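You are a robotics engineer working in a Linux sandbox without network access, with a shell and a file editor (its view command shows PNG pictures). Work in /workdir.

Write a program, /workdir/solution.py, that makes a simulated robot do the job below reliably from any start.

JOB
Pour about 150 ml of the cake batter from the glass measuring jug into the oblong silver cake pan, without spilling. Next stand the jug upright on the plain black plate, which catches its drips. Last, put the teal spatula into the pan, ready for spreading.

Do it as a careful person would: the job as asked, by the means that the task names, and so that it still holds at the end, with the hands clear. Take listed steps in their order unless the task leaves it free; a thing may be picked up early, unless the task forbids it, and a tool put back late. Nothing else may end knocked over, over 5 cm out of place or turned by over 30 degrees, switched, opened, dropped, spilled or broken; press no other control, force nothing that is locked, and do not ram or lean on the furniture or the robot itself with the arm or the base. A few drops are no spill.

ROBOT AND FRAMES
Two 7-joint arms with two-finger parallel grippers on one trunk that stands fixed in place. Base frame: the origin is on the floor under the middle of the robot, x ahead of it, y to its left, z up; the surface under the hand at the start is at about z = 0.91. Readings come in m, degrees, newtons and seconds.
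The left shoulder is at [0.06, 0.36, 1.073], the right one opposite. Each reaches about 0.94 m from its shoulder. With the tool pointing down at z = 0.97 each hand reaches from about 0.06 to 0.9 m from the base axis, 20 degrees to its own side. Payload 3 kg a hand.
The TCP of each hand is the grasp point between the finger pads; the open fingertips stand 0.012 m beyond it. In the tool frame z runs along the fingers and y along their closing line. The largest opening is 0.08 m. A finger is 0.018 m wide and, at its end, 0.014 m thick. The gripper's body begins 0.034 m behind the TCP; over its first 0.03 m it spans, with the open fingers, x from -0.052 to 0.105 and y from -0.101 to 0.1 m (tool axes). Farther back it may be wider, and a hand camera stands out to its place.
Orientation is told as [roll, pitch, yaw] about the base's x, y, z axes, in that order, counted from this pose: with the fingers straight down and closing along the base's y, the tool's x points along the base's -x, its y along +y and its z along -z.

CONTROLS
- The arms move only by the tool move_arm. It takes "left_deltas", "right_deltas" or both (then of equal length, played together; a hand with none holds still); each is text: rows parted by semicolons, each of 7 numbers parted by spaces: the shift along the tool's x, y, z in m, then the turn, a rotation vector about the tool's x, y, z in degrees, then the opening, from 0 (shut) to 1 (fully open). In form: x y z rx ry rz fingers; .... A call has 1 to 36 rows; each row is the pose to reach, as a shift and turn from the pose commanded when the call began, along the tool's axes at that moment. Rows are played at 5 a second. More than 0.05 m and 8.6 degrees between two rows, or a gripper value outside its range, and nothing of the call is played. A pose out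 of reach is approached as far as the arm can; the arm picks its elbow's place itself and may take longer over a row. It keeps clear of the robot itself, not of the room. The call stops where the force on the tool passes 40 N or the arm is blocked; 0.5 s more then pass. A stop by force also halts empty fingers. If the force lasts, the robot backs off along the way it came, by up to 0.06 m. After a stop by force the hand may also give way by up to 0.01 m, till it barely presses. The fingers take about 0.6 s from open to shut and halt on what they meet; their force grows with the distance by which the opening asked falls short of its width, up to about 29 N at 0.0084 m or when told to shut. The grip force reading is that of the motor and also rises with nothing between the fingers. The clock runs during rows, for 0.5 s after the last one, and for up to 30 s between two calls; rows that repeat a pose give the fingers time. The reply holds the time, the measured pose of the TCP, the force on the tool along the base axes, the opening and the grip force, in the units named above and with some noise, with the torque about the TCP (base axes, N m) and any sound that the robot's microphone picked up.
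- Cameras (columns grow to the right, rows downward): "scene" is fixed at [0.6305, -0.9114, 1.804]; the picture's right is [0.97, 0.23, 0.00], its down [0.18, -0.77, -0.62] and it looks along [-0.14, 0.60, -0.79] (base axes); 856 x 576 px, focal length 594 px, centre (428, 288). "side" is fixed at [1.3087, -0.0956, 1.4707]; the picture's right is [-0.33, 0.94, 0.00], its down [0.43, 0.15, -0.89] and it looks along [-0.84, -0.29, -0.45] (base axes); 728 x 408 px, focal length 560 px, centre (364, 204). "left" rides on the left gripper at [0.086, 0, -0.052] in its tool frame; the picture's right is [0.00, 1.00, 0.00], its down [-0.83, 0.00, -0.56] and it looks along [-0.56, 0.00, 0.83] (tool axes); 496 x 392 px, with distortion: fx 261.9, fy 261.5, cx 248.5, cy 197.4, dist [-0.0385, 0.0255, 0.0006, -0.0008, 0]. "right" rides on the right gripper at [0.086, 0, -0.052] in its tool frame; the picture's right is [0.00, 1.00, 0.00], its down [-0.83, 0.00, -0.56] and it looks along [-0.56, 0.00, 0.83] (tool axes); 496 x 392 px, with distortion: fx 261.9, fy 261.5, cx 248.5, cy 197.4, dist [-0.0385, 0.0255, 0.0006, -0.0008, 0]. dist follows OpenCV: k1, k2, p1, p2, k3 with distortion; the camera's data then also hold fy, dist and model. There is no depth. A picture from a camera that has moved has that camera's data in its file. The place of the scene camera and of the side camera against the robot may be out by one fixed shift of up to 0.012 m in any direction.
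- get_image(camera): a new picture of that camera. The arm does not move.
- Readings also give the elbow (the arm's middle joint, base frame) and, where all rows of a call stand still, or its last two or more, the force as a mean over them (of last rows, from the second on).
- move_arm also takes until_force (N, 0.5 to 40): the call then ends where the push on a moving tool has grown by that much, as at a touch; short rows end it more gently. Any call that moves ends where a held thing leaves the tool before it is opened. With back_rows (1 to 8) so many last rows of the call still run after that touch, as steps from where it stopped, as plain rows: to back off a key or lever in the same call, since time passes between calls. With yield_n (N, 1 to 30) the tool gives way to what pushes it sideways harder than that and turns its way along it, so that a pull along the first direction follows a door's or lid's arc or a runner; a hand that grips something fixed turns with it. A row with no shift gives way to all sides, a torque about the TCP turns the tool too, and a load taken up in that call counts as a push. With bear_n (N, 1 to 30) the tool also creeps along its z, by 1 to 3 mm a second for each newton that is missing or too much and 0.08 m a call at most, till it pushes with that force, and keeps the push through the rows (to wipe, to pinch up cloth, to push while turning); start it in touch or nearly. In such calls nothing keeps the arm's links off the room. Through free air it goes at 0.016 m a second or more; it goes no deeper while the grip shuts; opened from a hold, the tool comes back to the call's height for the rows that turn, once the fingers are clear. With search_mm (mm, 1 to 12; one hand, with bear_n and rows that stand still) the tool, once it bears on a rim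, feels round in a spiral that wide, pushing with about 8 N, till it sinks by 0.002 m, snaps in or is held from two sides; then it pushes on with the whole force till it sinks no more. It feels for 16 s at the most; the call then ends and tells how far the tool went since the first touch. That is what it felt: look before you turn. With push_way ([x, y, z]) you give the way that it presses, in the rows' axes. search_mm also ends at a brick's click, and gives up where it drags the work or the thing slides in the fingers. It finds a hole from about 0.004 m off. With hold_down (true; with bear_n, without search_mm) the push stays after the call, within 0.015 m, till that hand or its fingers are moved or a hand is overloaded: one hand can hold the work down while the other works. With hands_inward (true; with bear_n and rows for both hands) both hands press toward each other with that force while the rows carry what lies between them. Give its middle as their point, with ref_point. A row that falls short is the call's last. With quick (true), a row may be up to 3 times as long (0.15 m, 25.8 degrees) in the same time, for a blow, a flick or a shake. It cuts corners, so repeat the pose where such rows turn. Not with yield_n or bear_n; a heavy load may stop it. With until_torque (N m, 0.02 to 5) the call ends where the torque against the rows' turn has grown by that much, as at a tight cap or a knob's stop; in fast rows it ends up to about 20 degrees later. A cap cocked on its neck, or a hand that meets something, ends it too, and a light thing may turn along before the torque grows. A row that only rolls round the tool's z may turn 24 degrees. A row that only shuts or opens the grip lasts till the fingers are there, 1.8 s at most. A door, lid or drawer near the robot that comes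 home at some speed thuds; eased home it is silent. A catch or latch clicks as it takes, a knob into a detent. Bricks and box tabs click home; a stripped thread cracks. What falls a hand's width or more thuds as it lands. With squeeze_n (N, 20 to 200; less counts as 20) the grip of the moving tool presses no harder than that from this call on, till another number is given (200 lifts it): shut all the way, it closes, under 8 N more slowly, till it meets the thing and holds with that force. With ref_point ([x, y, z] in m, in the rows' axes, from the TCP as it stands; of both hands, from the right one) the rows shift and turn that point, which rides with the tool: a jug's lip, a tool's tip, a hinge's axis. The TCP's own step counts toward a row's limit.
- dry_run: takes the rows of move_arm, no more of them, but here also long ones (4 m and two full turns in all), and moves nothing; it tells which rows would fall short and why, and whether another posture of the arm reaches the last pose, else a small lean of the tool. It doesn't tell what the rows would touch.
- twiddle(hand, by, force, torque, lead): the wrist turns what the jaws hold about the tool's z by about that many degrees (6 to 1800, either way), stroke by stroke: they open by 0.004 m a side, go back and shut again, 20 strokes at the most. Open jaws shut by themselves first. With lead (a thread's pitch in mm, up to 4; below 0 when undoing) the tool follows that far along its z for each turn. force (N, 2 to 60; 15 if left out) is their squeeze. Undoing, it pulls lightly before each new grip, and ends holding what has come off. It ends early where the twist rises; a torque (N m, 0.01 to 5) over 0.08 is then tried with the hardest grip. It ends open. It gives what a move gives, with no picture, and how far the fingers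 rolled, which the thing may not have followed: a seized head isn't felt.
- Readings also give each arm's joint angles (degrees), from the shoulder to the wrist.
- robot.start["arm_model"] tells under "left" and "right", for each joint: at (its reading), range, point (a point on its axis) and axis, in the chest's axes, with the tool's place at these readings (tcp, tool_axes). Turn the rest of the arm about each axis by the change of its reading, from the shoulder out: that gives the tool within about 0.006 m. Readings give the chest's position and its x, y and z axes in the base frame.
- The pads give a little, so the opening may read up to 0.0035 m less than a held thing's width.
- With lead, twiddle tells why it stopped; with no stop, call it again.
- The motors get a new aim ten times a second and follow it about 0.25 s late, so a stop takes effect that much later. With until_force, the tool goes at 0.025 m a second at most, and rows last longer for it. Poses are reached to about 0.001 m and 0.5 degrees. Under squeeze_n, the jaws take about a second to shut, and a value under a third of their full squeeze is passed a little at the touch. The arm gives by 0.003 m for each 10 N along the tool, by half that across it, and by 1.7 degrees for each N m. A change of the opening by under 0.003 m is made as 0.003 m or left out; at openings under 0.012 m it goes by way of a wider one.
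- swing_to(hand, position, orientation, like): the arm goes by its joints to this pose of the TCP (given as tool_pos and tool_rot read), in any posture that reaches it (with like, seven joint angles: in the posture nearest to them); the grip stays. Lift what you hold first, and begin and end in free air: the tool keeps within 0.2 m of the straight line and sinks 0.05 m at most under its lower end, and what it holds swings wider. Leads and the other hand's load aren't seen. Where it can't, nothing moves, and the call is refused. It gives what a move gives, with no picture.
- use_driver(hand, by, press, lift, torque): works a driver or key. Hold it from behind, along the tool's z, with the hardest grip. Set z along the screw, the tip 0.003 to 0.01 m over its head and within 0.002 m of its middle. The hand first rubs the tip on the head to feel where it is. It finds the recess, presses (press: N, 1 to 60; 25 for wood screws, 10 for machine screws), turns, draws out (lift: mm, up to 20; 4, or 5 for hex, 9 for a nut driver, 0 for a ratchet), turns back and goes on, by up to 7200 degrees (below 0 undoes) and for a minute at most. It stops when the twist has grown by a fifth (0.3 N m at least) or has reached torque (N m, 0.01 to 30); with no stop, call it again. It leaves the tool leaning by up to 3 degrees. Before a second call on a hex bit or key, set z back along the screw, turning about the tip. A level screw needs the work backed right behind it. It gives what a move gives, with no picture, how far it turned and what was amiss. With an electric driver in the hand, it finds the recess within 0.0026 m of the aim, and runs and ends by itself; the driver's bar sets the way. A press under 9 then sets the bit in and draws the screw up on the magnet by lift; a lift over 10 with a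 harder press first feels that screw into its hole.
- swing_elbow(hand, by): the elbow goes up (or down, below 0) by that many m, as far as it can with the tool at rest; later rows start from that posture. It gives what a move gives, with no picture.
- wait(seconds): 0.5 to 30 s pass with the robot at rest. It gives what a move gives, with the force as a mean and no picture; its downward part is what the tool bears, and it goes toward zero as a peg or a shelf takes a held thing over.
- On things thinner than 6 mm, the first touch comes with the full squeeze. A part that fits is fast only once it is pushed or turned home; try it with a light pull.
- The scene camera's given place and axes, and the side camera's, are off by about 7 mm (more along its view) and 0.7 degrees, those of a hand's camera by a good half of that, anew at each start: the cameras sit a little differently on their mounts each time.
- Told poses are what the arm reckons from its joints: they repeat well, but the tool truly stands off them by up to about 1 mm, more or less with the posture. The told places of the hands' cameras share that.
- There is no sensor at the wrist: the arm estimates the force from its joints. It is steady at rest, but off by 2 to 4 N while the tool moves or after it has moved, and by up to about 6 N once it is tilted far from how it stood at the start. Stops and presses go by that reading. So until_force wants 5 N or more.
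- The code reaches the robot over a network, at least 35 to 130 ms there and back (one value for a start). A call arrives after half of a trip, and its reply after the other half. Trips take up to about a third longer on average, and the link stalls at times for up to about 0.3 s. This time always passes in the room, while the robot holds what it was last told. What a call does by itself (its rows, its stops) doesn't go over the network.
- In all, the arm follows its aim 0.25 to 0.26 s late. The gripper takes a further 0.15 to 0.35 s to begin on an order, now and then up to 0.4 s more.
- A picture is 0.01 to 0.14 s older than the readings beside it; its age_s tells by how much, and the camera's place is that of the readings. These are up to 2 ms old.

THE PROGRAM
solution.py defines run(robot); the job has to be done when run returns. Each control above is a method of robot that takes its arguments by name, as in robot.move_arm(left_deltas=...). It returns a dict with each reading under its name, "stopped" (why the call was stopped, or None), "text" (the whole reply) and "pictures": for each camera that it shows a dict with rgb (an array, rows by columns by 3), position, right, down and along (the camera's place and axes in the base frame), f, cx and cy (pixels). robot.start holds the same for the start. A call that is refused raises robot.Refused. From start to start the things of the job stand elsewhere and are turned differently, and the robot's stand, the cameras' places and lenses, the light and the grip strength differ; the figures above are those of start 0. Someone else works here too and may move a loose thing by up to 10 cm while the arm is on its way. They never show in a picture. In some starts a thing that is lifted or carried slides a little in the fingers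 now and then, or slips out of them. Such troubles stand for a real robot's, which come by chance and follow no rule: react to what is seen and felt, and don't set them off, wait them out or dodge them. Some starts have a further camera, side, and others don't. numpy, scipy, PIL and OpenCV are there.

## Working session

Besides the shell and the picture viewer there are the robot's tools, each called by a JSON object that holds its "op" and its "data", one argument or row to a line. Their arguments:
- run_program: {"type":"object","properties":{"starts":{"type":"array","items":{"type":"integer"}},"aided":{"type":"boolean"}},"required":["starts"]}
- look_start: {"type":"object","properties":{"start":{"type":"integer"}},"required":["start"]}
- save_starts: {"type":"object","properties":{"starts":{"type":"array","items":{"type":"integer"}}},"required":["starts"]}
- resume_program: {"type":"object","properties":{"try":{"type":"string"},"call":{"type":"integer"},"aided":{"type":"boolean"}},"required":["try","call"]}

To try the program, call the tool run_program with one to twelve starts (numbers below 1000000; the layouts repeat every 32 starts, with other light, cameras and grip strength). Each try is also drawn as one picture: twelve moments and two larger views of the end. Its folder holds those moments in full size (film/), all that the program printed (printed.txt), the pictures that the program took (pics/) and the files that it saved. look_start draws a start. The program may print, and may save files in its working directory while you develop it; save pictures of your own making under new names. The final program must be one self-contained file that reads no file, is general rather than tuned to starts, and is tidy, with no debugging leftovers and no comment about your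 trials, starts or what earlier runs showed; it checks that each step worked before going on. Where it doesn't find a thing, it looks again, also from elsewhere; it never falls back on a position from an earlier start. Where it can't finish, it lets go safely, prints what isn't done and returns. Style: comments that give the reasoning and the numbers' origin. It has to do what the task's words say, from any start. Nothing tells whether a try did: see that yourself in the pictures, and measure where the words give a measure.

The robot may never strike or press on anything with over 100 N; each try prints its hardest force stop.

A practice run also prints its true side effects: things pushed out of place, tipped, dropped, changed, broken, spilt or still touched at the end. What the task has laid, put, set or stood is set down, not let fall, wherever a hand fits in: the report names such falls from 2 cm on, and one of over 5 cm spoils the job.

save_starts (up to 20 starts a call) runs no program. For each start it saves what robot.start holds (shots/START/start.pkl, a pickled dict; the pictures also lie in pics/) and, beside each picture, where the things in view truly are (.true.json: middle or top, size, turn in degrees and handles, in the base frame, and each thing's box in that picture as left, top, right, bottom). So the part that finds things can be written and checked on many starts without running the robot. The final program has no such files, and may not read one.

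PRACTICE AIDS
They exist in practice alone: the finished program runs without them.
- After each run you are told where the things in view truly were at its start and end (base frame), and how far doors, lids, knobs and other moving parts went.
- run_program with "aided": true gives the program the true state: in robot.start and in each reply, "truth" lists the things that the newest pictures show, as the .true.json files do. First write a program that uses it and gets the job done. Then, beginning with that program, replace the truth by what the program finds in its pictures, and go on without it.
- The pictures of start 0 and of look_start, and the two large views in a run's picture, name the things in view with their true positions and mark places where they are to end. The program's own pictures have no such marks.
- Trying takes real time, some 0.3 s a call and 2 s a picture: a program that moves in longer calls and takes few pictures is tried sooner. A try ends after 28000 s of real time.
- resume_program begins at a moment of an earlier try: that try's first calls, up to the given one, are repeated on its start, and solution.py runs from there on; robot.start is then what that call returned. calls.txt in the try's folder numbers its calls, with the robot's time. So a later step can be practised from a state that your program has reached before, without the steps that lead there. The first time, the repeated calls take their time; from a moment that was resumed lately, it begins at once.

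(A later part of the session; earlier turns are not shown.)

```bash
cd /workdir && cat src/c_jug.py
```

```text
# ---------------------------------------------------------------- the jug

# The jug's frame: origin under the middle of its foot, x toward the spout, z up.  Its wall is a cone.
JUG_FLARE = 0.125                       # growth of the radius with height
JUG_OUTER, JUG_INNER = 0.0472, 0.0435   # the wall's radii, carried down to z = 0
JUG_FLOOR = 0.005
JUG_LIP = np.array([0.071, 0.0, 0.108])
PRINT_SHOWS = 0.35                      # the print explains over half of the red detail, a wrong pose a fifth

# Clear glass hardly shows, so the jug is tracked by its two red scales.  For each: its bearing from
# the spout, the heights of its long and short bars, and its lettering as boxes (from and to in degrees
# beside the spine, middle height and half height in mm).
JUG_SCALES = (
    (-49.4, (24.6, 41.6, 56.1, 70.2), (16.5, 33.8, 49.2, 63.1),
     [(-14.6, 15.0, 88.6, 6.5), (-24.0, -18.4, 70.2, 5.3), (-41.4, -38.4, 56.1, 5.3), (-33.4, -18.4, 56.1, 5.3),
      (-21.4, -18.0, 41.6, 5.3), (-34.2, -18.8, 24.6, 5.3)]
     + [(a, b, z, 4.0) for z in (56.1, 70.2) for a, b in ((20.4, 27.8), (30.8, 39.4))]
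     + [(a, b, z, 4.0) for z in (24.6, 41.6) for a, b in ((21.4, 26.2), (29.2, 38.0))]),
    (108.2, (20.0, 35.2, 48.8, 61.0, 72.8), (12.0, 27.8, 42.2, 55.0, 67.0),
     [(-7.8, 8.4, 87.0, 6.2), (-34.5, -17.8, 20.0, 5.6)]
     + [(-38.2, -17.4, z, 5.6) for z in (35.2, 48.8, 61.0, 72.8)]
     + [(a, b, z, 4.0) for z in (48.8, 61.0, 72.8) for a, b in ((20.0, 27.8), (30.0, 38.8))]
     + [(a, b, z, 4.0) for z in (20.0, 35.2) for a, b in ((20.6, 25.4), (28.0, 37.0))]))


def jug_ink():
    """The red print as points 0.5 mm apart: their places, outward normals and inked areas."""
    bearing, z = np.meshgrid(np.arange(-180, 180, 0.5), np.arange(5, 100, 0.5))
    ink = np.zeros_like(z)
    for spine, long_bars, short_bars, letters in JUG_SCALES:
        strokes = ([(-15.3, 15.3, h, 1.8) for h in long_bars] + [(-9.3, 9.3, h, 1.1) for h in short_bars]
                   + [(-1.1, 1.1, 45.0, 33.0)])
        for boxes, cover in ((letters, 0.75), (strokes, 1.0)):
            for a, b, h, half in boxes:
                inside = (bearing >= spine + a) & (bearing <= spine + b)
                ink = np.maximum(ink, cover * inside * np.clip((half - abs(z - h)) / 0.5 + 0.5, 0, 1))
    bearing, z, ink = np.radians(bearing[ink > 0]), z[ink > 0] / 1000, ink[ink > 0]
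    radius = JUG_OUTER + JUG_FLARE * z
    normals = np.c_[np.cos(bearing), np.sin(bearing), np.full_like(z, -JUG_FLARE)]
    return np.c_[normals[:, :2] * radius[:, None], z], normals, ink * radius * np.radians(0.5) * 0.0005


INK_POINTS, INK_NORMALS, INK_AREAS = jug_ink()


def volume(depth):
    """What the jug holds when the batter stands at this height."""
    top, floor = JUG_INNER + JUG_FLARE * depth, JUG_INNER + JUG_FLARE * JUG_FLOOR
    return 1e6 * np.pi * (top ** 3 - floor ** 3) / (3 * JUG_FLARE)


def batter_depth(ml):
    depths = np.linspace(JUG_FLOOR, JUG_LIP[2], 50)
    return float(np.interp(ml, volume(depths), depths))


def redness(view):
    return (view.rgb[..., 0] - view.rgb[..., 1]) / (view.grey + 20)


def ink_in_view(view, jug, depth, every=1):
    """Pixels and projected areas of the ink that the batter doesn't hide; which of it is on the near wall."""
    points = jug(INK_POINTS[::every])
    sight = view.pose.p - points
    facing = np.sum(sight * (INK_NORMALS[::every] @ jug.R.T), axis=1)
    shown = (facing > 0) | (points[:, 2] > jug((0, 0, depth))[2])
    distance = np.maximum(-sight @ view.pose.R[:, 2], 0.02)
    area = INK_AREAS[::every] * every * shown * np.abs(facing) * view.focal[0] ** 2 / distance ** 3
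    return view.project(points), area, facing > 0


class PrintMatch:
    """Compares a view with the print as it would look, both cut to detail of the strokes' size."""

    def __init__(self, view, jug, depth, sigma):
        self.view, self.depth, self.sigma = view, depth, sigma
        pixels = ink_in_view(view, jug, depth, 7)[0]
        size = np.array(view.grey.shape[::-1])
        self.corner = np.clip(pixels.min(axis=0) - 25, 0, size - 8).astype(int)
        far = np.clip(pixels.max(axis=0) + 25, self.corner + 8, size).astype(int)
        window = np.s_[self.corner[1]:far[1], self.corner[0]:far[0]]
        self.clear = view.clear[window]
        self.seen = self.detail(blur(redness(view)[window], sigma))
        self.used = (blur(sum(self.draw(jug)), 2 + sigma) > 0.03) & (self.clear > 0)

    def detail(self, image):
        wide = 3 + 2 * self.sigma
        return image - blur(image * self.clear, wide) / (blur(self.clear, wide) + 1e-6)

    def draw(self, jug):
        """The share of each pixel that ink covers, on the near and on the far wall."""
        pixels, area, near = ink_in_view(self.view, jug, self.depth)
        height, width = self.clear.shape
        pixels = pixels - self.corner
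        inside = np.all((pixels >= 0) & (pixels < (width - 1, height - 1)), axis=1)
        cell, part = pixels[inside].astype(int), pixels[inside] % 1
        index = (near[inside] * height + cell[:, 1]) * width + cell[:, 0]
        total = sum(np.bincount(index + dx + dy * width,
                                area[inside] * abs(1 - dx - part[:, 0]) * abs(1 - dy - part[:, 1]), 2 * height * width)
                    for dx in (0, 1) for dy in (0, 1))
        return total.reshape(2, height, width).astype(np.float32)

    def compare(self, jug):
        """The misfit at each pixel, and the share of the view's detail that the print explains."""
        seen = self.seen[self.used]
        if len(seen) < 100:
            return np.zeros(len(seen)), 0.0
        # The camera smears colour by about a pixel.  Far ink is paler, so each wall gets its own gain.
        drawn = np.array([self.detail(blur(wall, np.hypot(self.sigma, 1.0)))[self.used] for wall in self.draw(jug)])
        gains = np.maximum(np.linalg.solve(drawn @ drawn.T + 1e-2 * np.eye(2), drawn @ seen), 0)
        misfit = (seen - gains @ drawn) / seen.std()
        return misfit, 1 - np.mean(misfit ** 2)


def fit_print(views, place, depth, spread, sigmas=(2.5, 0.7)):
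    """Lay the print onto the views.  place(step, view) is the jug's pose for a step from the first guess,
    spread how large that step's parts may be expected to be.  Gives the step and the match (0 to 1)."""
    spread = np.array(spread)
    step, match = np.zeros(len(spread)), 0.0
    for sigma in sigmas:
        matches = [PrintMatch(view, place(step * spread, view), depth, sigma) for view in views]

        def misfit(x):
            # Neighbouring pixels err alike, so about 100 of them count as one measurement.
            return np.concatenate([0.1 * m.compare(place(x * spread, m.view))[0] for m in matches] + [x])

        def slopes(x):
            here = misfit(x)
            return np.array([(misfit(x + 0.02 * e) - here) / 0.02 for e in np.eye(len(x))]).T

        step = least_squares(misfit, step, slopes, loss='soft_l1', f_scale=0.3, max_nfev=10, xtol=1e-3, ftol=1e-4).x
        match = np.mean([m.compare(place(step * spread, m.view))[1] for m in matches])
    return step * spread, match


def batter_body(jug, depth):
    """Points round the part of the upright jug that can't be seen through."""
    return jug(np.concatenate([circle(JUG_OUTER + JUG_FLARE * z + 0.003).outline(24)[0] + z * UP for z in (0, depth)]))


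def read_depth(views, jug):
    """The batter's height in the standing jug: where its surface meets the far wall with a step in brightness.
    The near side doesn't count, as the surface meets the batter's own flank there."""
    depths, bearing = np.arange(0.007, 0.08, 0.0002), np.radians(np.arange(0, 360, 3.0))[:, None]
    out = np.stack([np.cos(bearing), np.sin(bearing), 0 * bearing], axis=-1)
    edge = jug.p + (JUG_INNER + JUG_FLARE * depths)[:, None] * out + depths[:, None] * UP
    steps, counted = 0.0, 20.0      # the head start keeps a few stray points from winning
    for view in views:
        sight = edge - view.pose.p
        beside = 1.3 * out * np.linalg.norm(sight, axis=-1, keepdims=True) / view.focal[0]      # 1.3 pixels
        counts = view.sees(edge - beside) & view.sees(edge + beside) & (np.sum(sight * out, axis=-1) > 0)
        # Green tells pale batter from the red print as well as from a dark ground.
        green = np.log(blur(view.rgb[..., 1], 0.6) + 15)
        step = view.sample(green, edge - beside) - view.sample(green, edge + beside)
        steps, counted = steps + (np.tanh(step / 0.25) * counts).sum(axis=0), counted + counts.sum(axis=0)
    return depths[blur((steps / counted)[None], 1.5).argmax()]


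def refit_jug(views, jug, depth, sigmas=(2.5, 0.7)):
    """The standing jug's pose by its print, from a guess that is good to a few mm, and the match."""
    def place(step, view=None):
        return level_pose(*(jug.p + step[:3]), jug.yaw + step[3])

    step, match = fit_print(views, place, depth, (0.003, 0.003, 0.002, 3), sigmas)
    DBG.append(step)
    return place(step * (1, 1, 0, 1)), match


def find_jug(views, place, depth):
    """The jug's pose, its batter's height and the print's match, from rough ideas of the first two."""
    jugs = [level_pose(*place, yaw) for yaw in range(0, 360, 4)]
    score = np.zeros(len(jugs))
    for view in views:
        red = blur(redness(view), 2.0) - blur(redness(view), 8.0)
        for k, jug in enumerate(jugs):
            pixels, area, _ = ink_in_view(view, jug, depth, 11)
            score[k] += area @ cv2.remap(red, pixels[None].astype(np.float32), None, cv2.INTER_LINEAR)[0]
    # The two scales look alike and lie 158 degrees apart, so the runner-up from elsewhere is tried as well.
    first = jugs[score.argmax()]
    second = jugs[np.argmax([s if angle_between(jug, first) > 40 else -np.inf for s, jug in zip(score, jugs)])]
    fits = [refit_jug(views, jug, depth, (2.5,)) for jug in (first, second)]
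    DBG.append([m for _, m in fits])
    jug = max(fits, key=lambda fit: fit[1])[0]
    depth = read_depth(views, jug)
    jug, match = refit_jug(views, jug, depth, (0.7,))
    return jug, read_depth(views, jug), match


def jug_grip(bearing, slide=0.0, twist=0.0):
    """The tool's pose on the jug: it pinches the wall so many degrees beside the handle, leaning as the
    wall does.  At 0.078 m the hand just clears the rim; the wall may have slid down and twisted since."""
    on_wall = Pose((-0.055, 0, 0.078), turn('y', -7) @ turn('z', 90) @ TOOL_DOWN)
    return Pose(R=turn('z', bearing)) @ on_wall @ Pose((0, 0, -slide), turn('y', twist))


def follow_grip(view, seat, depth, farthest):
    """How the held jug sits in the fingers (jug_grip's arguments), and the print's match.  It was last
    seen at seat, and may have slid down as far as the farthest."""
    def fit(guess):
        step, match = fit_print([view], lambda step, _: place(guess + step), depth, (4, 0.003, 2), (2.5,))
        return guess + step, match

    def place(seat):
        return view.tool @ jug_grip(*seat).inverse()

    # The scale matches itself 17 mm farther on almost as well, so the two best slides are both fitted.
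    coarse = PrintMatch(view, place((seat[0], 0.008, seat[2])), depth, 3.0)
    guesses = [np.array([seat[0] + roll, slide, seat[2]])
               for slide in np.arange(-0.006, farthest, 0.0015) for roll in (-2, 2)]
    guesses.sort(key=lambda guess: -coarse.compare(place(guess))[1])
    others = [guess for guess in guesses if abs(guess[1] - guesses[0][1]) > 0.01]
    return max(map(fit, guesses[:1] + others[:1]), key=lambda pair: pair[1])


class Pinch:
    """Follows how the jug sits in the fingers.  The view before it is lifted tells the camera's error."""

    def __init__(self, view, bearing, depth):
        seat = np.array([bearing, 0.0, 0.0])
        self.seen, self.match = follow_grip(view, seat, depth, 0.007)
        self.error = self.seen - seat

    def follow(self, view, depth):
        seen, match = follow_grip(view, self.seen, depth, 0.042)
        DBG.append(match)
        if match > 0.6 * self.match:
            self.seen = seen
        return self.seen - self.error
```

```bash
cd /workdir && cat src/d_things.py src/e_arm.py
```

```text
# ---------------------------------------------------------------- pan, plate and spatula

ANYWHERE = ((0.68, -0.25), 0.5)         # middle and half width of the square that the right hand can work in

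# The pan's frame: origin in the middle of the rim, x along its length.
PAN_RIM = Shape(0.169, 0.119, 0.024)
PAN_RIM_Z = 0.981                       # it stands on the hob
PAN_DEPTH = 0.055

PLATE = circle(0.1)
PLATE_RIM_Z, PLATE_WELL_Z = 0.929, 0.916


def fit_rims(view, guess):
    """Five likely fits of the pan's bright rim within 25 mm and 3 degrees of the guess, as fit_outline gives them.

    The height is fitted too.  That takes up the camera's error along its view, so the rim's known size
    becomes the yardstick for what lies in the pan.
    """
    lines = np.tanh((view.light - blur(view.light, 2.0)) / 0.05) * view.clear
    shifts = np.concatenate([plan_grid((0, 0), 0.025, z, 0.002) for z in np.arange(-0.02, 0.021, 0.004)]).reshape(-1, 3)
    rim, likely = PAN_RIM.outline(80)[0], []
    for yaw in (-3, -1.5, 0, 1.5, 3):
        turned = guess @ Pose(R=turn('z', yaw))
        score = view.sample(lines, turned(rim) + shifts[:, None]).mean(axis=1)
        # The floor's edge and the hob's frame run close beside the rim, so the runners-up are tried as well.
        for _ in range(3):
            shift = shifts[score.argmax()]
            likely.append((score.max(), turned.shifted(shift)))
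            score[np.linalg.norm(shifts - shift, axis=1) < 0.012] = -np.inf
    return [fit_outline(view, view.light, PAN_RIM, pan, ridge, (0.01, 0.01, 0.01, 0.05, 0), (4, 2))
            for _, pan in sorted(likely, key=lambda pair: -pair[0])[:5]]


def find_pan(view, *last):
    """The pan is smooth inside a sharp rim.  Once batter lies in it, its last place may be the better guess."""
    plan, found = Plan(view, *ANYWHERE, PAN_RIM_Z, 0.005), []
    for yaw in np.arange(-90, 90, 4.0):
        rim, share = plan.mean(view.edges, PAN_RIM, -0.004, 0.004, yaw)
        inside = plan.mean(view.edges, PAN_RIM, -0.06, -0.008, yaw)[0]
        score, place = plan.peaks(np.where(share > 0.7, rim - 2 * inside, -np.inf))[0]
        found.append((score, *place, yaw))
    rims = [rim for guess in (level_pose(*max(found)[1:]), *last) for rim in fit_rims(view, guess)]
    # Of two fits that are about as good, the one nearer the known height wins.
    pan, _, seen, fits = max(rims, key=lambda rim: rim[3] - 5 * abs(rim[0].p[2] - PAN_RIM_Z))
    DBG.append((round(seen, 2), round(fits, 2)))
    # The rim fits along two thirds of what shows or more, other lines along under half.  A first find needs
    # more of it in sight: with a whole side out of the picture, the fit errs by up to 2 cm.
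    if fits > 0.55 and seen > (0.45 if last else 0.7):
        return level_pose(*pan.p, wrap(2 * pan.yaw) / 2)
    return None


def find_plate(view, area=ANYWHERE, needed=0.27):
    """The plate is a dark disc that lacks the granite's brown, also where it mirrors the lights."""
    smooth = blur(view.rgb, 1.0)
    brown = 1.15 * smooth[..., 0] - smooth[..., 2]
    # Scaled so that the camera's cast and exposure drop out; the granite's specks all end up near 1.
    low, usual = np.percentile(brown, (3, 50))
    brown = np.clip((brown - low) / (0.55 * (usual - low) + 1), 0, 1).astype(np.float32)
    plan = Plan(view, *area, PLATE_RIM_Z, 0.003)
    outside, share = plan.mean(brown, PLATE, 0.002, 0.014)
    inside, share_inside = plan.mean(brown, PLATE, -0.014, -0.002)
    inside = np.maximum(inside, plan.mean(brown, PLATE, -0.035, -0.014)[0])
    for contrast, place in plan.peaks(np.where(np.minimum(share, share_inside) > 0.3, outside - inside, -1), 3):
        plate, _, seen, fits = fit_outline(view, brown, PLATE, Pose(place), step_up, (0.01, 0.01, 0, 0, 0.0003))
        DBG.append((contrast, seen, fits, 0, plate.p, low, usual))
        # Contrast times fit is over a third for the plate, and under a fifth for the hob and the mixers.
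        if seen > 0.25 and contrast * fits > needed:
            return plate
    return None


def find_batter(view, pan, depth):
    """Where the jug seems to stand: from afar its batter is a pale, fairly smooth disc."""
    plan, disc = Plan(view, *ANYWHERE, COUNTER_Z + depth, 0.002), circle(JUG_INNER + JUG_FLARE * depth)
    inside, share = plan.mean(view.light, disc, -0.012, -0.002)
    whole = plan.mean(view.light, disc, -1, -0.002)[0]
    outside = plan.mean(view.light, disc, 0.002, 0.012)[0]
    rough = plan.mean(view.edges, disc, -1, -0.004)[0]
    possible = (share > 0.7) & (PAN_RIM.distance(pan.inverse()(plan.grid)) > 0.04)
    for strength, place in plan.peaks((np.minimum(inside, whole) - outside) * np.maximum(0.7 - rough, 0) * possible, 4):
        # Part of a larger pale thing scores too, but only the batter is darker on all sides.
        rings = place + np.array([0.036, 0.066, 0.072, 0.078])[:, None, None] * disc.outline(60)[1]
        light, seen = view.sample(view.light, rings), view.sees(rings).all(axis=0)
        around = np.mean((light[0] > light[1:].min(axis=0) + 0.3) & seen)
        DBG.append((strength, seen.mean(), around, 0, place))
        if strength > 0.1 and around > 0.8:
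            return Pose(place)
    return None


# The spatula's frame: origin in its middle, x toward the blade.  It is 0.311 m long and 0.011 m thick.
BLADE = Shape(0.043, 0.029, 0.008)
BLADE_ROOT, BLADE_MIDDLE = np.array([0.07, 0.0, 0.0]), np.array([0.113, 0.0, 0.0])
SPATULA_ENDS = [(0.155, 0, 0), (-0.155, 0, 0)]
SPATULA_Z = 0.005                       # of its middle, over what it lies on


def spatula_edges():
    """Points and outward normals on the sides of the handle, and on the clean half of the blade's outline."""
    x = np.tile(np.arange(-0.14, 0.066, 0.008), 2)
    normals = np.outer(np.repeat((-1, 1), len(x) // 2), (0, 1, 0))
    half = np.interp(x, (-0.14, -0.1, 0.0, 0.03, 0.06), (0.0125, 0.012, 0.008, 0.007, 0.009))
    points, outward = BLADE.outline(90)
    clean = (points[:, 0] < 0.005) & (np.abs(points[:, 1]) > 0.003)
    return ((np.outer(x, (1, 0, 0)) + half[:, None] * normals, normals),
            (points[clean] + BLADE_MIDDLE, outward[clean]))


def spatula_colours(view):
    """How much like the handle's wood and like the blade's teal each pixel is, from 0 to 1."""
    red, green, blue = np.moveaxis(blur(view.rgb, 0.7) / np.median(view.grey), 2, 0)
    return np.clip((red - blue) / 1.2, 0, 1), np.clip(((green + blue) / 2 - red) / 0.7 + 0.2, 0, 1)


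def refit_spatula(view, guess, yaws=np.arange(-6, 6.1, 1), reach=0.008, rises=(0.0,)):
    """The spatula's pose if the colour steps at its handle's and blade's edges show near the guess, else None.
    The guess is turned about the blade, shifted sideways, and raised along the line of sight."""
    sight = view.pose.p - guess(BLADE_MIDDLE)
    shifts = np.concatenate([plan_grid((0, 0), reach, 0, reach / 8) + rise * sight / sight[2] for rise in rises])
    shifts, colours, edges, fits = shifts.reshape(-1, 1, 3), spatula_colours(view), spatula_edges(), []
    for yaw in yaws:
        pose, steps = guess @ Pose(BLADE_MIDDLE, turn('z', yaw)) @ Pose(-BLADE_MIDDLE), []
        for colour, (points, normals) in zip(colours, edges):
            inner, outer = (pose(points + way * normals) + shifts for way in (-0.003, 0.003))
            seen = view.sees(inner) & view.sees(outer)
            step = (view.sample(colour, inner) - view.sample(colour, outer)) * seen
            steps.append(step.sum(axis=1) / np.maximum(seen.sum(axis=1), 12))
        k = np.argmax(sum(steps))
        fits.append((np.array(steps)[:, k], pose.shifted(shifts[k, 0])))
    steps, pose = max(fits, key=lambda fit: fit[0].sum())
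    DBG.append(tuple(steps))
    # The handle's step is about 0.5 and the blade's 0.9; chance gives under 0.15 for one of them.
    return pose if steps.min() > 0.2 else None


def find_spatula(view, z=COUNTER_Z + SPATULA_Z):
    """The blade is a teal patch, and the handle runs out from it in some direction.  The spatula is taken
    to lie level, at the height that the blade's size tells; z is a guess of that."""
    plan, teal = Plan(view, *ANYWHERE, z, 0.003), spatula_colours(view)[1]
    inside, outside = (plan.mean(teal, circle(0.03), *band)[0] for band in ((-1, 0), (0.02, 0.035)))
    heights = COUNTER_Z + SPATULA_Z + np.arange(0, 0.13, 0.015)
    for _, place in plan.peaks(inside - outside, 3):
        pose = refit_spatula(view, Pose(place - BLADE_MIDDLE), np.arange(0, 360, 3), 0.024)
        pose = pose and refit_spatula(view, pose, np.arange(-4, 4.1, 2), 0.016, heights - z)
        if pose is not None:
            return refit_spatula(view, pose)
    return None


def place_spatula(views, fits):
    """The spatula's true height and slope, from its level fits in a view from either side of it.

    Each camera and its fit span a plane, and the spatula lies where the two planes meet.  The rays to the
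    blade's root tell where along that line.
    """
    eyes = [view.pose.p for view in views]
    rays = [fit(BLADE_ROOT) - eye for fit, eye in zip(fits, eyes)]
    axis = np.cross(*[np.cross(ray, fit.R[:, 0]) for ray, fit in zip(rays, fits)])
    axis *= np.sign(axis @ fits[0].R[:, 0]) / np.linalg.norm(axis)
    near, far = np.linalg.lstsq(np.c_[rays[0], -rays[1]], eyes[1] - eyes[0], rcond=None)[0]
    # The outline that shows is the top's, 3 mm over the middle.
    root = (eyes[0] + near * rays[0] + eyes[1] + far * rays[1]) / 2 - 0.003 * UP
    return Pose(root, turn('z', heading(axis)) @ turn('y', -np.degrees(np.arcsin(axis[2])))) @ Pose(-BLADE_ROOT)


# Batter runs out into a level disc 8.5 mm deep, which is what the fall of the level in the jug gives.
PUDDLE_DEPTH = 0.00853
PUDDLE_Z = -0.052                       # of its top, in the pan's frame


def measure_puddle(view, middle, radius):
    """The puddle's middle, its radius, and the share of its edge that shows; radius is what it last was."""
    bearing = np.radians(np.arange(0, 360, 6.0))
    out = np.c_[np.cos(bearing), np.sin(bearing), 0 * bearing]
    radii = np.arange(max(radius - 0.008, 0.004), min(np.hypot(radius, 0.075), 0.1), 0.001)
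    best = (-np.inf,)
    for centre in plan_grid(middle, 0.021, middle[2], 0.003).reshape(-1, 3):
        rings = view.sample(view.light, centre + radii[None, :, None] * out[:, None])
        score = np.tanh((rings[:, :-4] - rings[:, 4:]) / 0.05).mean(axis=0)
        best = max(best, (score.max(), radii[score.argmax() + 2], tuple(centre)))
    _, radius, centre = best
    pose, growth, seen, fits = fit_outline(view, view.light, circle(radius), Pose(centre), falling,
                                           (0.005, 0.005, 0, 0, 0.005), (3, 2))
    return pose.p, radius + growth, seen * fits


def puddle_ml(radius):
    return 1e6 * np.pi * radius ** 2 * PUDDLE_DEPTH


# ---------------------------------------------------------------- the arms

OPEN = 0.08
ROW_TIME = 0.2
MID_YAW = 40.0      # the right wrist turns about 165 degrees to either side of this yaw


def tool_yaw(pose):
    """The part of the tool's turn that is about the vertical."""
    _, _, z, w = Rotation.from_matrix(pose.R @ TOOL_DOWN).as_quat()
    return wrap(np.degrees(2 * np.arctan2(z, w)), MID_YAW)


def tool_pose(place, yaw=0.0, pitch=0.0):
    return Pose(place, turn('z', yaw) @ turn('y', pitch) @ TOOL_DOWN)


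def viewpoint(target, distance, yaw, pitch):
    """The tool's pose with its camera aimed at the target.  At pitch 34 it looks straight down."""
    pose = tool_pose(target, yaw, pitch)
    return pose.shifted(-pose.R @ (distance * CAMERA_ALONG + CAMERA_AT))


class Arm:
    """Moves are worked out from the measured pose, so that stops and sag leave no error behind."""

    def __init__(self, robot, side):
        self.robot, self.side, self.reply = robot, side, robot.start
        self.opening = OPEN
        self.yaw = tool_yaw(self.pose)      # counted on through full turns, as the wrist does
        self.mount = np.zeros(6)

    @property
    def pose(self):
        return Pose(self.reply[f'{self.side}_tool_pos'], turn('xyz', self.reply[f'{self.side}_tool_rot']) @ TOOL_DOWN)

    @property
    def width(self):
        return self.reply[f'{self.side}_gripper_width']

    def rows(self, poses):
        steps = [self.pose.inverse() @ pose for pose in poses]
        rows = [(*s.p, *Rotation.from_matrix(s.R).as_rotvec(degrees=True), self.opening / OPEN) for s in steps]
        return {f'{self.side}_deltas': ';'.join(' '.join(f'{value:.5f}' for value in row) for row in rows)}

    def path(self, goal, speed=0.22, rate=40.0, about=np.zeros(3)):
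        """Poses a row apart that take the tool's point 'about' straight to its goal, easing in and out.
        The yaw goes the way that the wrist can, which may be the long way round."""
        start, swing = self.pose, tool_yaw(goal) - self.yaw
        rest = Rotation.from_matrix(start.R.T @ turn('z', -swing) @ goal.R).as_rotvec()
        angle, shift = abs(swing) + np.degrees(np.linalg.norm(rest)), goal(about) - start(about)
        length = np.linalg.norm(shift) + np.radians(angle) * np.linalg.norm(about)
        count = int(max(length / speed, angle / rate) / ROW_TIME) + 2
        steps = np.r_[0.5, np.ones(count - 2), 0.5] if count > 2 else np.ones(1)
        poses = []
        for part in np.cumsum(steps) / steps.sum():
            R = turn('z', part * swing) @ start.R @ Rotation.from_rotvec(part * rest).as_matrix()
            poses.append(Pose(start(about) + part * shift - R @ about, R))
        return poses

    def play(self, poses, **options):
        """Play the poses as rows.  Gives why that was stopped, or None."""
        for first in range(0, len(poses), 36):
            part = poses[first:first + 36]
            self.reply = self.robot.move_arm(**self.rows(part), **options)
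            nearest = int(np.argmin([angle_between(pose, self.pose) for pose in part]))
            for pose in part[:nearest] + [self.pose]:
                self.yaw = wrap(tool_yaw(pose), self.yaw)
            if self.reply['stopped']:
                return self.reply['stopped']
        return None

    def is_at(self, goal):
        return np.linalg.norm(self.pose.p - goal.p) < 0.008 and angle_between(self.pose, goal) < 4

    def move(self, goal, **pace):
        stopped = self.play(self.path(goal, **pace))
        if not self.is_at(goal):
            raise Trouble(f'the {self.side} hand fell short ({stopped or "out of reach"})')

    def reaches(self, goal):
        poses = self.path(goal)
        return 'fall short' not in self.robot.dry_run(**self.rows(poses[::-len(poses) // 36][::-1]))['text']

    def touch_down(self, goal, close, beyond=0.02):
        """Lower the tool toward the goal till it touches, and ease off.  Gives how far above the goal that was."""
        for _ in range(4):
            before = self.pose.p[2]
            self.play(self.path(goal.shifted(-beyond * UP), speed=0.012), until_force=5)
            height = self.pose.p[2] - goal.p[2]
            log('  touch', round(1000 * height, 1), self.reply[f'{self.side}_wrist_force'])
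            # The force reading wanders by up to 4 N, so an early stop counts only if the next push gets no lower.
            if height < close or self.pose.p[2] > before - 0.0015:
                break
        self.play([self.pose.shifted(0.001 * UP)])
        return height

    def set_fingers(self, opening):
        # Up to 0.75 s pass before the fingers begin, and they take 0.6 s.
        self.opening = opening
        self.play([self.pose] * 6)

    def picture(self):
        return View(self.robot.get_image(camera=self.side)['pictures'][self.side], self.width, self.mount)

    def aim(self, target, distance, yaw, pitch):
        """Point the camera at the target.  Where the view asked for is out of reach, a flatter or a farther one."""
        for farther, lean in product((0, 0.05, 0.1), np.arange(pitch, -21, -6)):
            pose = viewpoint(target, distance + farther, yaw, lean)
            if self.reaches(pose.shifted(0.015 * UP)):
                self.play(self.path(pose) + [pose])
                return

    def look(self, target, distance, yaw=0.0, pitch=20.0):
        self.aim(target, distance, yaw, pitch)
        return self.picture()
```

```bash
cd /workdir && sed -n 1,300p src/f_job.py
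```

```text
# ---------------------------------------------------------------- the job

SHOULDER = np.array([0.06, -0.36, 1.073])       # the right one, from the task
LEFT_REST = tool_pose((0.40, 0.22, 1.30))       # out of the right arm's way
LEFT_YAWS = (-35, -50, -25, -35)                # from there it sees the pan past the right hand
# Spots to look over the counter from 0.5 m, and the hand's yaw for each.  Together they cover its reach.
OVERVIEWS = [((0.64, -0.33), 0), ((0.88, -0.44), 0), ((0.70, -0.20), -25), ((0.55, -0.42), 0), ((0.60, -0.05), 20)]
# The outline of the gripper's body, in tool axes: a bar along the closing line, and the camera.
HAND = np.array([(x, y, 0) for x in (-0.04, 0.04) for y in np.linspace(-0.1, 0.1, 9)] + [(0.105, 0, 0)])

# The jug is wider than the fingers open, and it swings in a grip on its handle.  So its wall is pinched,
# as near the handle as the fingers fit, where it stays on top while the jug is tipped.
PINCH_BEARING = 34.0
SLIDE_LIMIT = 0.010                 # a third of the wall that is between the fingers
WIDTHS = {'jug': (0.002, 0.012), 'spatula': (0.007, 0.032)}     # about the 4 mm wall and the 14 mm handle
CARRY_Z = PAN_RIM_Z + 0.045         # of the jug's foot
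POUR_SPOT = np.array([-0.055, 0.0, PUDDLE_Z])   # in the pan's frame; the puddle stays 20 mm off the walls
POUR_HEADING = -110.0               # of the spout: toward the robot's right, where the wrist can tip farthest
READY_TILT = 35.0                   # nothing runs yet; a half-full jug begins to pour at about 50 degrees

BALANCE_X = 0.025                   # on the spatula; gripped elsewhere, it swings down in the fingers
SPATULA_CARRY_Z = PAN_RIM_Z + 0.065 # it clears the rim even if it slides 10 mm and tips 15 degrees
SPATULA_SLANT = 23.0                # at this angle it lies flat on the pan's floor of 0.304 by 0.202 m


def pouring(spot, tilt):
    """The jug's pose with its lip over the spot and its lowest point 25 mm above the pan's rim."""
    R = turn('z', POUR_HEADING) @ turn('y', tilt)
    foot = R @ ((JUG_OUTER, 0, 0) - JUG_LIP)
    return Pose(np.r_[spot[:2], PAN_RIM_Z + 0.025 - min(foot[2], 0)] - R @ JUG_LIP, R)


def wrist_strain(tool):
    return abs(tool_yaw(tool) - MID_YAW)


def hand_fits(tool, pan):
    """Whether the hand comes down to this pose 5 mm clear of the pan's rim and the foot of its wall."""
    rim, outward = PAN_RIM.outline(200)
    x, y, z = (tool.inverse() @ pan)(np.r_[rim, rim - 0.017 * outward - PAN_DEPTH * UP]).T
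    bar, camera = (abs(x) < 0.045) & (abs(y) < 0.105), (abs(x - 0.07) < 0.04) & (abs(y) < 0.03)
    fingers = (abs(x) < 0.018) & (abs(y) < 0.04)
    return not np.any(((bar | camera) & (z < -0.029)) | (fingers & (z < 0.022)))


class Job:
    def __init__(self, robot):
        self.robot, self.right, self.left = robot, Arm(robot, 'right'), Arm(robot, 'left')
        self.overviews = list(OVERVIEWS)
        self.pan = self.plate = self.jug = None         # where they were last seen or left
        self.depth = 0.04                               # of the batter in the jug; a first guess
        self.puddle, self.radius = POUR_SPOT, 0.0       # of the batter in the pan, in the pan's frame
        self.load = self.grip = self.home = None        # what is held, the tool's pose on it, where it stood
        self.pinch = self.blocked_bearing = self.fallen = None
        self.spot, self.tilt = None, 0.0                # where the jug's lip is kept over, and its tilt

    def search(self, name, find):
        """Look over the counter from one place after another, till the thing shows."""
        self.right.opening = 0.0
        for spot, yaw in self.overviews:
            found = find(self.right.look(np.r_[spot, COUNTER_Z], 0.5, yaw))
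            if found is not None:
                return found
        raise Trouble(f'the {name} is nowhere to be seen')

    def confirm_pan(self, view):
        """The pan as the left camera sees it, if it still stands where it was.  Else its new place is noted."""
        view.hide(self.right.pose(np.r_[HAND - (0, 0, 0.034), HAND - (0, 0, 0.12)]))
        pan = find_pan(view, self.pan)
        log('left', self.left.pose.p, off('pan', pan), DBG[-1], in_hand(self))
        # This camera isn't calibrated, and errs by up to about 11 mm.
        if pan is None or (apart(pan, self.pan) < 0.015 and angle_between(pan, self.pan) < 4):
            return pan
        self.pan = level_pose(*pan.p[:2], PAN_RIM_Z, pan.yaw)
        self.left.move(LEFT_REST)
        return None

    # ---- holding things

    @property
    def held(self):
        return self.right.pose @ self.grip.inverse()

    def close_on(self, name):
        self.right.set_fingers(0.0)
        log('closed on', name, self.right.width, self.right.pose.p)
        if not WIDTHS[name][0] < self.right.width < WIDTHS[name][1]:
            raise Trouble(f'the fingers did not close on the {name}')

    def feel_hold(self):
        if self.right.width < WIDTHS[self.load][0]:
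            self.fallen, self.load = self.load, None
            raise Trouble(f'the {self.fallen} has slipped out of the fingers')

    def carry(self, goal, speed=0.14, rate=36.0, slide_limit=np.inf):
        """Take what is held to the goal, in legs of about 3 s with a check of the hold after each."""
        for _ in range(8):
            path = self.right.path(goal @ self.grip, speed, rate, self.grip.inverse().p)
            leg = path if len(path) < 22 else path[:15]
            stopped = self.right.play(leg)
            self.feel_hold()
            if self.load == 'jug' and self.held.tilt < 12:
                bearing, slide, twist = self.pinch.follow(self.right.picture(), self.depth)
                self.grip = jug_grip(bearing, slide, twist)
                log_grip(self, (bearing, slide, twist))
                if slide > slide_limit:
                    raise Trouble('the jug has slid too far in the fingers')
            if self.right.is_at(path[-1]):
                return
            # The robot also stops when the held thing merely slides; that is no reason to give up.
            if not self.right.is_at(leg[-1]) and 'held' not in str(stopped):
                break
        raise Trouble(f'the {self.load} did not get there ({stopped or "out of reach"})')

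    def let_go(self, opening):
        """Open the fingers and draw them straight out."""
        self.right.set_fingers(opening)
        self.load = None
        self.right.play(self.right.path(self.right.pose @ Pose((0, 0, -0.06)), speed=0.08))

    def set_down(self, goal, too_high=np.inf, beyond=0.02):
        """Lower what is held till it rests, or till it is that far beyond the goal, and let it go."""
        if self.right.touch_down(goal @ self.grip, 0.004, beyond) > too_high:
            raise Trouble(f'something is under the {self.load}')
        if self.load == 'jug':
            self.jug = level_pose(*self.held.p[:2], goal.p[2], self.held.yaw)
        log('set down', self.load, (1000 * (self.held.p - goal.p)).round(1), round(self.held.tilt, 1), self.right.reply['right_wrist_force'])
        self.let_go(0.04 if self.load == 'jug' else 0.03)

    # ---- taking the jug

    def measure_jug(self):
        """Find the jug from afar, then measure it in four close views, which also calibrate the camera."""
        batter = self.search('jug', lambda view: find_batter(view, self.pan, self.depth))
        self.right.opening = OPEN
        views = [self.right.look(batter.p + 0.02 * UP, 0.28, yaw, pitch)
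                 for yaw, pitch in ((45, 0), (0, 25), (-20, -15), (-75, -5))]
        mount, misfit = calibrate_mount(views, batter.p)
        if misfit < 0.001:
            self.right.mount = mount
        for view in views:
            view.correct(self.right.mount)
        ground = PLATE_WELL_Z if apart(batter, self.plate) < 0.06 else COUNTER_Z
        jug, depth, match = find_jug(views, (*batter.p[:2], ground), self.depth)
        log('jug', off('jug', jug), 'match %.2f V %.0f misfit %.2f' % (match, volume(depth), misfit * 1000), (1000 * mount).round(1))
        if match < PRINT_SHOWS:
            raise Trouble('the jug is not where it seemed to be')
        self.jug, self.depth = jug, depth
        return jug

    def take_jug(self):
        jug = self.measure_jug()

        def drawback(bearing):
            # Toward the pan nothing stands as high as the hand.  The wrist's range and an earlier touch weigh more.
            tool = jug @ jug_grip(bearing)
            spread = np.linalg.norm((tool(HAND) - self.pan.p)[:, :2], axis=1).max()
            return spread + 2 * (wrist_strain(tool) > 150) + (bearing == self.blocked_bearing)

        bearing = min(-PINCH_BEARING, PINCH_BEARING, key=drawback)
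        tool = jug @ jug_grip(bearing)
        above = tool @ Pose((0, 0, -0.07))
        self.right.opening = 0.04
        self.right.move(above.shifted(0.04 * UP))
        self.right.move(above)
        seen, match = refit_jug([self.right.picture()], jug, self.depth)
        log('pre-grasp', bearing, round(tool_yaw(tool)), off('jug', seen), 'match %.2f' % match)
        if match < PRINT_SHOWS or apart(seen, jug) > 0.007:
            raise Trouble('the jug was moved')
        if self.right.play(self.right.path(tool, speed=0.025), until_force=10) or not self.right.is_at(tool):
            self.blocked_bearing = bearing
            raise Trouble('the way to the jug is not free')
        self.close_on('jug')
        self.pinch = Pinch(self.right.picture(), bearing, self.depth)
        log('pinch', self.pinch.error.round(4), 'match %.2f' % self.pinch.match)
        if self.pinch.match < 0.2 or abs(self.pinch.error[0]) > 7:
            self.blocked_bearing = bearing
            raise Trouble('the jug does not sit in the fingers as it should')
        self.load, self.grip, self.home = 'jug', jug_grip(bearing), jug
        self.carry(jug.shifted(0.015 * UP), speed=0.03, slide_limit=SLIDE_LIMIT)
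        self.carry(level_pose(*jug.p[:2], CARRY_Z, jug.yaw), speed=0.08, slide_limit=SLIDE_LIMIT)

    # ---- pouring

    def over_pan(self):
        """The upright jug's pose before and after the pour: its spout is over the pan, where drips belong."""
        return level_pose(*(self.pan.p[:2] + (-0.1, -0.03)), CARRY_Z, POUR_HEADING)

    def tip(self, tilt, rate):
        """Tip the jug about its lip."""
        tilts = np.linspace(self.tilt, tilt, int(abs(tilt - self.tilt) / rate / ROW_TIME) + 2)[1:]
        stopped = self.right.play([pouring(self.spot, t) @ self.grip for t in tilts])
        self.tilt = self.held.tilt if stopped else tilt
        self.feel_hold()

    def see_puddle(self, view, pan):
        """Bring the puddle's measure up to date.  Gives whether it shows."""
        middle, radius, share = measure_puddle(view, pan(self.puddle), self.radius)
        log('  puddle t %.1f tilt %.1f V %.1f share %.2f' % (self.right.reply['time'], self.tilt, puddle_ml(radius), share), (1000 * pan.inverse()(middle)[:2]).round(), in_hand(self))
        shows = share > 0.6 and radius > 0.008
        if shows:
            self.puddle, self.radius = pan.inverse()(middle), radius
        return shows

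    def let_run(self, pan, blind_tilt):
        """Tip on till the wanted amount is as good as in the pan, or the puddle can't be followed."""
        self.tip(45, 10)
        times, amounts, unseen = [], [], 0
        while self.tilt < 110 and len(times) < 100:
            unseen = 0 if self.see_puddle(self.left.picture(), pan) else unseen + 1
            times, amounts = times + [self.right.reply['time']], amounts + [puddle_ml(self.radius)]
            flow = (amounts[-1] - amounts[-3:][0]) / max(times[-1] - times[-3:][0], 0.5)
            # About a second's flow and 2.5 ml still arrive while the jug is tipped back.
            if amounts[-1] + flow + 2.5 > WANTED_ML or (unseen > 1 and (self.radius or self.tilt > blind_tilt)):
                break
            # The flow (ml/s) is eased off toward the end.  0.4 degrees a step make up for the sinking level.
            wanted = np.clip((WANTED_ML - amounts[-1]) / 5, 2.5, 10)
            self.tip(self.tilt + np.clip(0.4 + 0.3 * (wanted - flow), -2, 2), 12)
        self.tip(READY_TILT, 30)
        self.robot.wait(seconds=1)

    def pour(self):
        """The right hand tips the jug while the left hand's camera measures the puddle that grows in the pan."""
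        self.left.move(LEFT_REST)
        self.pan = self.search('pan', find_pan)
        self.plate = self.search('plate', find_plate)
        log('pan', off('pan', self.pan), 'plate', off('plate', self.plate))
        self.take_jug()
        total = volume(self.depth) + puddle_ml(self.radius)
        self.carry(self.over_pan(), slide_limit=SLIDE_LIMIT)
        for rounds, yaw in enumerate(LEFT_YAWS):
            self.spot = self.pan(self.puddle)
            self.carry(pouring(self.spot, READY_TILT), rate=25)
            self.tilt = READY_TILT
            view = self.left.look(self.spot, 0.40, yaw, -6)
            pan = self.confirm_pan(view)
            if pan is None:
                continue
            self.see_puddle(view, pan)
            if puddle_ml(self.radius) < ENOUGH_ML:
                self.let_run(pan, 64 + 4 * rounds)
            shows = self.see_puddle(self.left.picture(), pan)
            self.depth = batter_depth(total - puddle_ml(self.radius))
            if shows and puddle_ml(self.radius) > ENOUGH_ML:
                print(f'Poured {puddle_ml(self.radius):.0f} ml.')
                self.left.move(LEFT_REST)
                self.right_jug()
                return
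        raise Trouble(f'only {puddle_ml(self.radius):.0f} ml show in the pan')

    def right_jug(self):
        self.carry(self.over_pan())
        self.tilt = 0.0

    # ---- standing the jug on the plate

    def by_plate(self, offset):
        """The jug's pose at an offset (away from the shoulder, sideways, up) from the plate's middle.  The
        plate can lie at the very end of the arm's reach, so the jug is held from the shoulder's side."""
        frame = level_pose(*self.plate.p[:2], PLATE_WELL_Z, heading(self.plate.p - SHOULDER))
        return frame @ level_pose(*offset, 180 - heading(self.grip.p))

    def plate_behind(self, view, jug, needed=0.27):
        view.hide(batter_body(jug, self.depth))
        plate = find_plate(view, (jug.p, 0.3), needed)
        log('  plate', off('plate', plate), ['%.2f %.2f %.2f' % d[:3] for d in DBG[-1:]])
        return plate

    def aim_at_plate(self):
        """Look at the plate past the jug, then bring the jug close over it.  Gives where it is to stand."""
        for height in (CARRY_Z - PLATE_WELL_Z, 0.2):
            self.carry(self.by_plate((-0.08, -0.015, height)))
            plate = self.plate_behind(self.right.picture(), self.held)
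            if plate is not None:
                break
        else:
            raise Trouble('the plate is not where it was')
        self.plate = plate
        # Out of reach, the jug may stand 18 mm short and still on the flat of the plate, and go in leaning.
        for short, lean in ((0, 0), (0.006, 0), (0.012, 0), (0.012, 1.5), (0.014, 3), (0.016, 5), (0.018, 8)):
            goal = self.by_plate((-short, 0, JUG_OUTER * np.sin(np.radians(lean))))
            sideways = turn('z', heading(plate.p - SHOULDER))[:, 1]
            goal = Pose(goal.p, Rotation.from_rotvec(-lean * sideways, degrees=True).as_matrix() @ goal.R)
            if self.right.reaches(goal.shifted(0.04 * UP) @ self.grip):
                break
        log('short', short, lean)
        self.carry(goal.shifted(0.03 * UP))
        return goal

    def jug_is_on_plate(self):
        self.right.opening = OPEN
        for yaw, pitch in ((0, 20), (-30, -10), (25, 0)):
            view = self.right.look(self.jug.p + 0.04 * UP, 0.3, yaw, pitch)
            jug, match = refit_jug([view], self.jug, self.depth)
            log('standing jug', off('jug', jug), 'match %.2f' % match)
            plate = self.plate_behind(view, jug, 0.2)
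            if match > PRINT_SHOWS and plate is not None and apart(jug, plate) < 0.03:
                return True
        return False
```

```bash
cd /workdir && sed -n 301,700p src/f_job.py
```

```text
    def stand_jug(self):
        if self.load is None:
            self.plate = self.search('plate', lambda view: self.plate_behind(view, self.jug))
            self.take_jug()
        goal = self.aim_at_plate()
        # From here the jug hides most of the plate, but enough shows to tell whether it has been moved.
        plate = self.plate_behind(self.right.picture(), self.held, 0.2)
        if plate is None or apart(plate, self.plate) > 0.02:
            goal = self.aim_at_plate()
        self.set_down(goal, too_high=0.008)
        self.right.move(self.right.pose.shifted((-0.05, 0, 0.05)))
        if not self.jug_is_on_plate():
            raise Trouble('the jug does not stand on the plate')

    # ---- the spatula

    def measure_spatula(self):
        """Its pose, and the tool's axes on it.  After a fall it may lean on the pan, so it is seen from two sides."""
        rough = self.search('spatula', find_spatula)
        # The camera goes on the blade's side, unless the wrist can't turn so.
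        axes = min(turn('z', 180) @ TOOL_DOWN, TOOL_DOWN, key=lambda R: wrist_strain(rough @ Pose(R=R)) > 150)
        self.right.opening = 0.03
        views = [self.right.look(rough((BALANCE_X, side, 0)), 0.28, tool_yaw(rough @ Pose(R=axes)), 28)
                 for side in (-0.06, 0.06)]
        fits = [find_spatula(view, rough.p[2]) for view in views]
        spatula = place_spatula(views, fits) if all(fits) else None
        log('spatula', off('spatula', rough), [off('spatula', fit) for fit in fits], off('spatula', spatula), np.round(DBG[-1], 2))
        if spatula is None or not -0.01 < spatula(SPATULA_ENDS)[:, 2].min() - COUNTER_Z < 0.09:
            raise Trouble('the spatula is not where it seemed to be')
        if spatula.p[2] < COUNTER_Z + 0.015:
            spatula = level_pose(*spatula.p[:2], COUNTER_Z + SPATULA_Z, spatula.yaw)
        return spatula, axes

    def grip_spatula(self):
        """Close the fingers on the handle, as near its balance point as the pan leaves room for the hand."""
        spatula, axes = self.measure_spatula()
        # A lean of 7 degrees lifts one end of the hand over the rim, should the spatula lie off-centre in the pan.
        for miss, lean in sorted(product(np.arange(-16, 4) / 100, (0, -7, 7)), key=lambda c: abs(c[0]) + abs(c[1]) / 500):
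            # At this height the fingertips, 12 mm beyond the TCP, stand on what it lies on.
            grip = Pose((BALANCE_X + miss, 0, 0.012 - SPATULA_Z), axes)
            tool = spatula @ grip @ Pose(R=turn('x', lean))
            if hand_fits(tool, self.pan):
                break
        else:
            raise Trouble('there is no room for the hand beside the pan')
        self.right.move(tool @ Pose((0, 0, -0.1)))
        self.right.move(tool @ Pose((0, 0, -0.05)))
        seen = refit_spatula(self.right.picture(), spatula)
        log('  pre-grasp', grip.p, lean, off('spatula', seen), np.round(DBG[-1], 2))
        # From the handle's side the fingers hide the blade, and the check is left to their closing.
        if axes[0, 0] > 0 and (seen is None or apart(seen, spatula) > 0.007):
            raise Trouble('the spatula was moved')
        self.right.move(tool @ Pose((0, 0, -0.015)), speed=0.06)
        self.right.touch_down(tool, 0.002, beyond=0.006)
        self.close_on('spatula')
        self.load, self.grip = 'spatula', grip
        self.home = self.held

    def take_spatula(self):
        self.grip_spatula()
        miss = self.grip.p[0] - BALANCE_X
        if abs(miss) > 0.015 and self.home.p[2] < COUNTER_Z + 0.02:
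            # Draw it clear of the pan along its length, and take it anew.
            clear = self.home @ Pose((miss + 0.015 * np.sign(miss), 0, 0))
            self.carry(clear.shifted(0.003 * UP), speed=0.04)
            self.set_down(clear)
            self.right.move(self.right.pose.shifted(0.08 * UP))
            self.grip_spatula()

    def in_pan(self):
        """The spatula's pose on the pan's floor: its blade in the batter, the hand midway between the long walls."""
        poses = [level_pose(0, 0, SPATULA_Z + 0.002 - PAN_DEPTH, 180 + slant) for slant in (-SPATULA_SLANT, SPATULA_SLANT)]
        poses = [self.pan @ pose.shifted((0.003, -pose(self.grip.p)[1], 0)) for pose in poses]
        return min(poses, key=lambda pose: abs(tool_yaw(pose @ self.grip) - self.right.yaw) + 360 * (wrist_strain(pose @ self.grip) > 150))

    def spatula_is_in_pan(self, yaw):
        self.right.opening = OPEN
        view = self.right.look(self.pan.p, 0.4, yaw)
        pan = find_pan(view, self.pan) or self.search('pan', find_pan)
        self.pan = level_pose(*pan.p[:2], PAN_RIM_Z, pan.yaw)
        log('pan', off('pan', pan), 'right camera V %.1f' % puddle_ml(measure_puddle(view, pan(self.puddle), self.radius)[1]))
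        spatula = find_spatula(view)
        log('in pan?', off('spatula', spatula))
        return spatula is not None and PAN_RIM.distance((pan.inverse() @ spatula)(SPATULA_ENDS)).max() < 0

    def lay_spatula(self):
        # If it has fallen into the pan, it is taken up once more and laid properly.
        fallen, self.fallen = self.fallen, None
        if self.spatula_is_in_pan(0) and fallen != 'spatula':
            return
        self.take_spatula()
        # The blade fills the right camera's picture, so the left one makes sure of the pan.
        for yaw in LEFT_YAWS:
            self.left.aim(self.pan.p, 0.46, yaw - 15, -6)
            goal = self.in_pan()
            for over in (self.held, goal):
                self.carry(level_pose(*over.p[:2], SPATULA_CARRY_Z, over.yaw), speed=0.16, rate=40)
            if self.confirm_pan(self.left.picture()):
                break
        else:
            raise Trouble('the pan is not where it was')
        self.carry(goal.shifted(0.025 * UP), speed=0.1)
        # It is let go on the batter's surface, so that the fingertips stay clean.
        self.set_down(goal.shifted(PUDDLE_DEPTH * UP), too_high=0.012, beyond=0)
        self.left.move(LEFT_REST)
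        self.right.move(self.right.pose.shifted(0.08 * UP))
        if not (self.spatula_is_in_pan(0) or self.spatula_is_in_pan(-25)):
            raise Trouble('the spatula does not lie in the pan')

    # ---- when something goes wrong

    def put_back(self):
        """Take what is held back to where it stood."""
        if self.tilt:
            self.right_jug()
        height = self.held.p[2] if apart(self.held, self.home) < 0.02 else max(self.held.p[2], CARRY_Z)
        self.carry(level_pose(*self.held.p[:2], height, self.held.yaw), speed=0.08)
        self.carry(level_pose(*self.home.p[:2], height, self.home.yaw))
        self.carry(self.home.shifted(0.015 * UP), speed=0.08)
        self.set_down(self.home)

    def recover(self):
        """Leave the right hand empty, open and well above everything."""
        self.left.play(self.left.path(LEFT_REST))
        if self.load is None and self.right.pose.p[2] < 1.1:
            self.let_go(0.04)
        elif self.load is not None:
            try:
                self.put_back()
            except (Trouble, self.robot.Refused):
                if self.load is not None:
                    self.set_down(level_pose(*self.held.p[:2], COUNTER_Z, self.held.yaw))
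        self.tilt = 0.0
        self.right.play(self.right.path(self.right.pose.shifted(np.clip(1.2 - self.right.pose.p[2], 0, 0.15) * UP)))
        self.overviews.append(self.overviews.pop(0))

    def attempt(self, step):
        """Give the step six tries, each with a fresh look from another place."""
        for _ in range(6):
            try:
                step()
                return True
            except (Trouble, self.robot.Refused) as trouble:
                log('TROUBLE', self.right.reply['time'], trouble)
                print(f'Trouble: {trouble}.')
                self.recover()
        return False


def run(robot):
    job = Job(robot)
    steps = [('pouring the batter', job.pour), ('standing the jug on the plate', job.stand_jug),
             ('putting the spatula into the pan', job.lay_spatula)]
    while steps and job.attempt(steps[0][1]):
        steps.pop(0)
    print(f'Not done: {"; ".join(name for name, _ in steps)}.' if steps else 'All done.')
```

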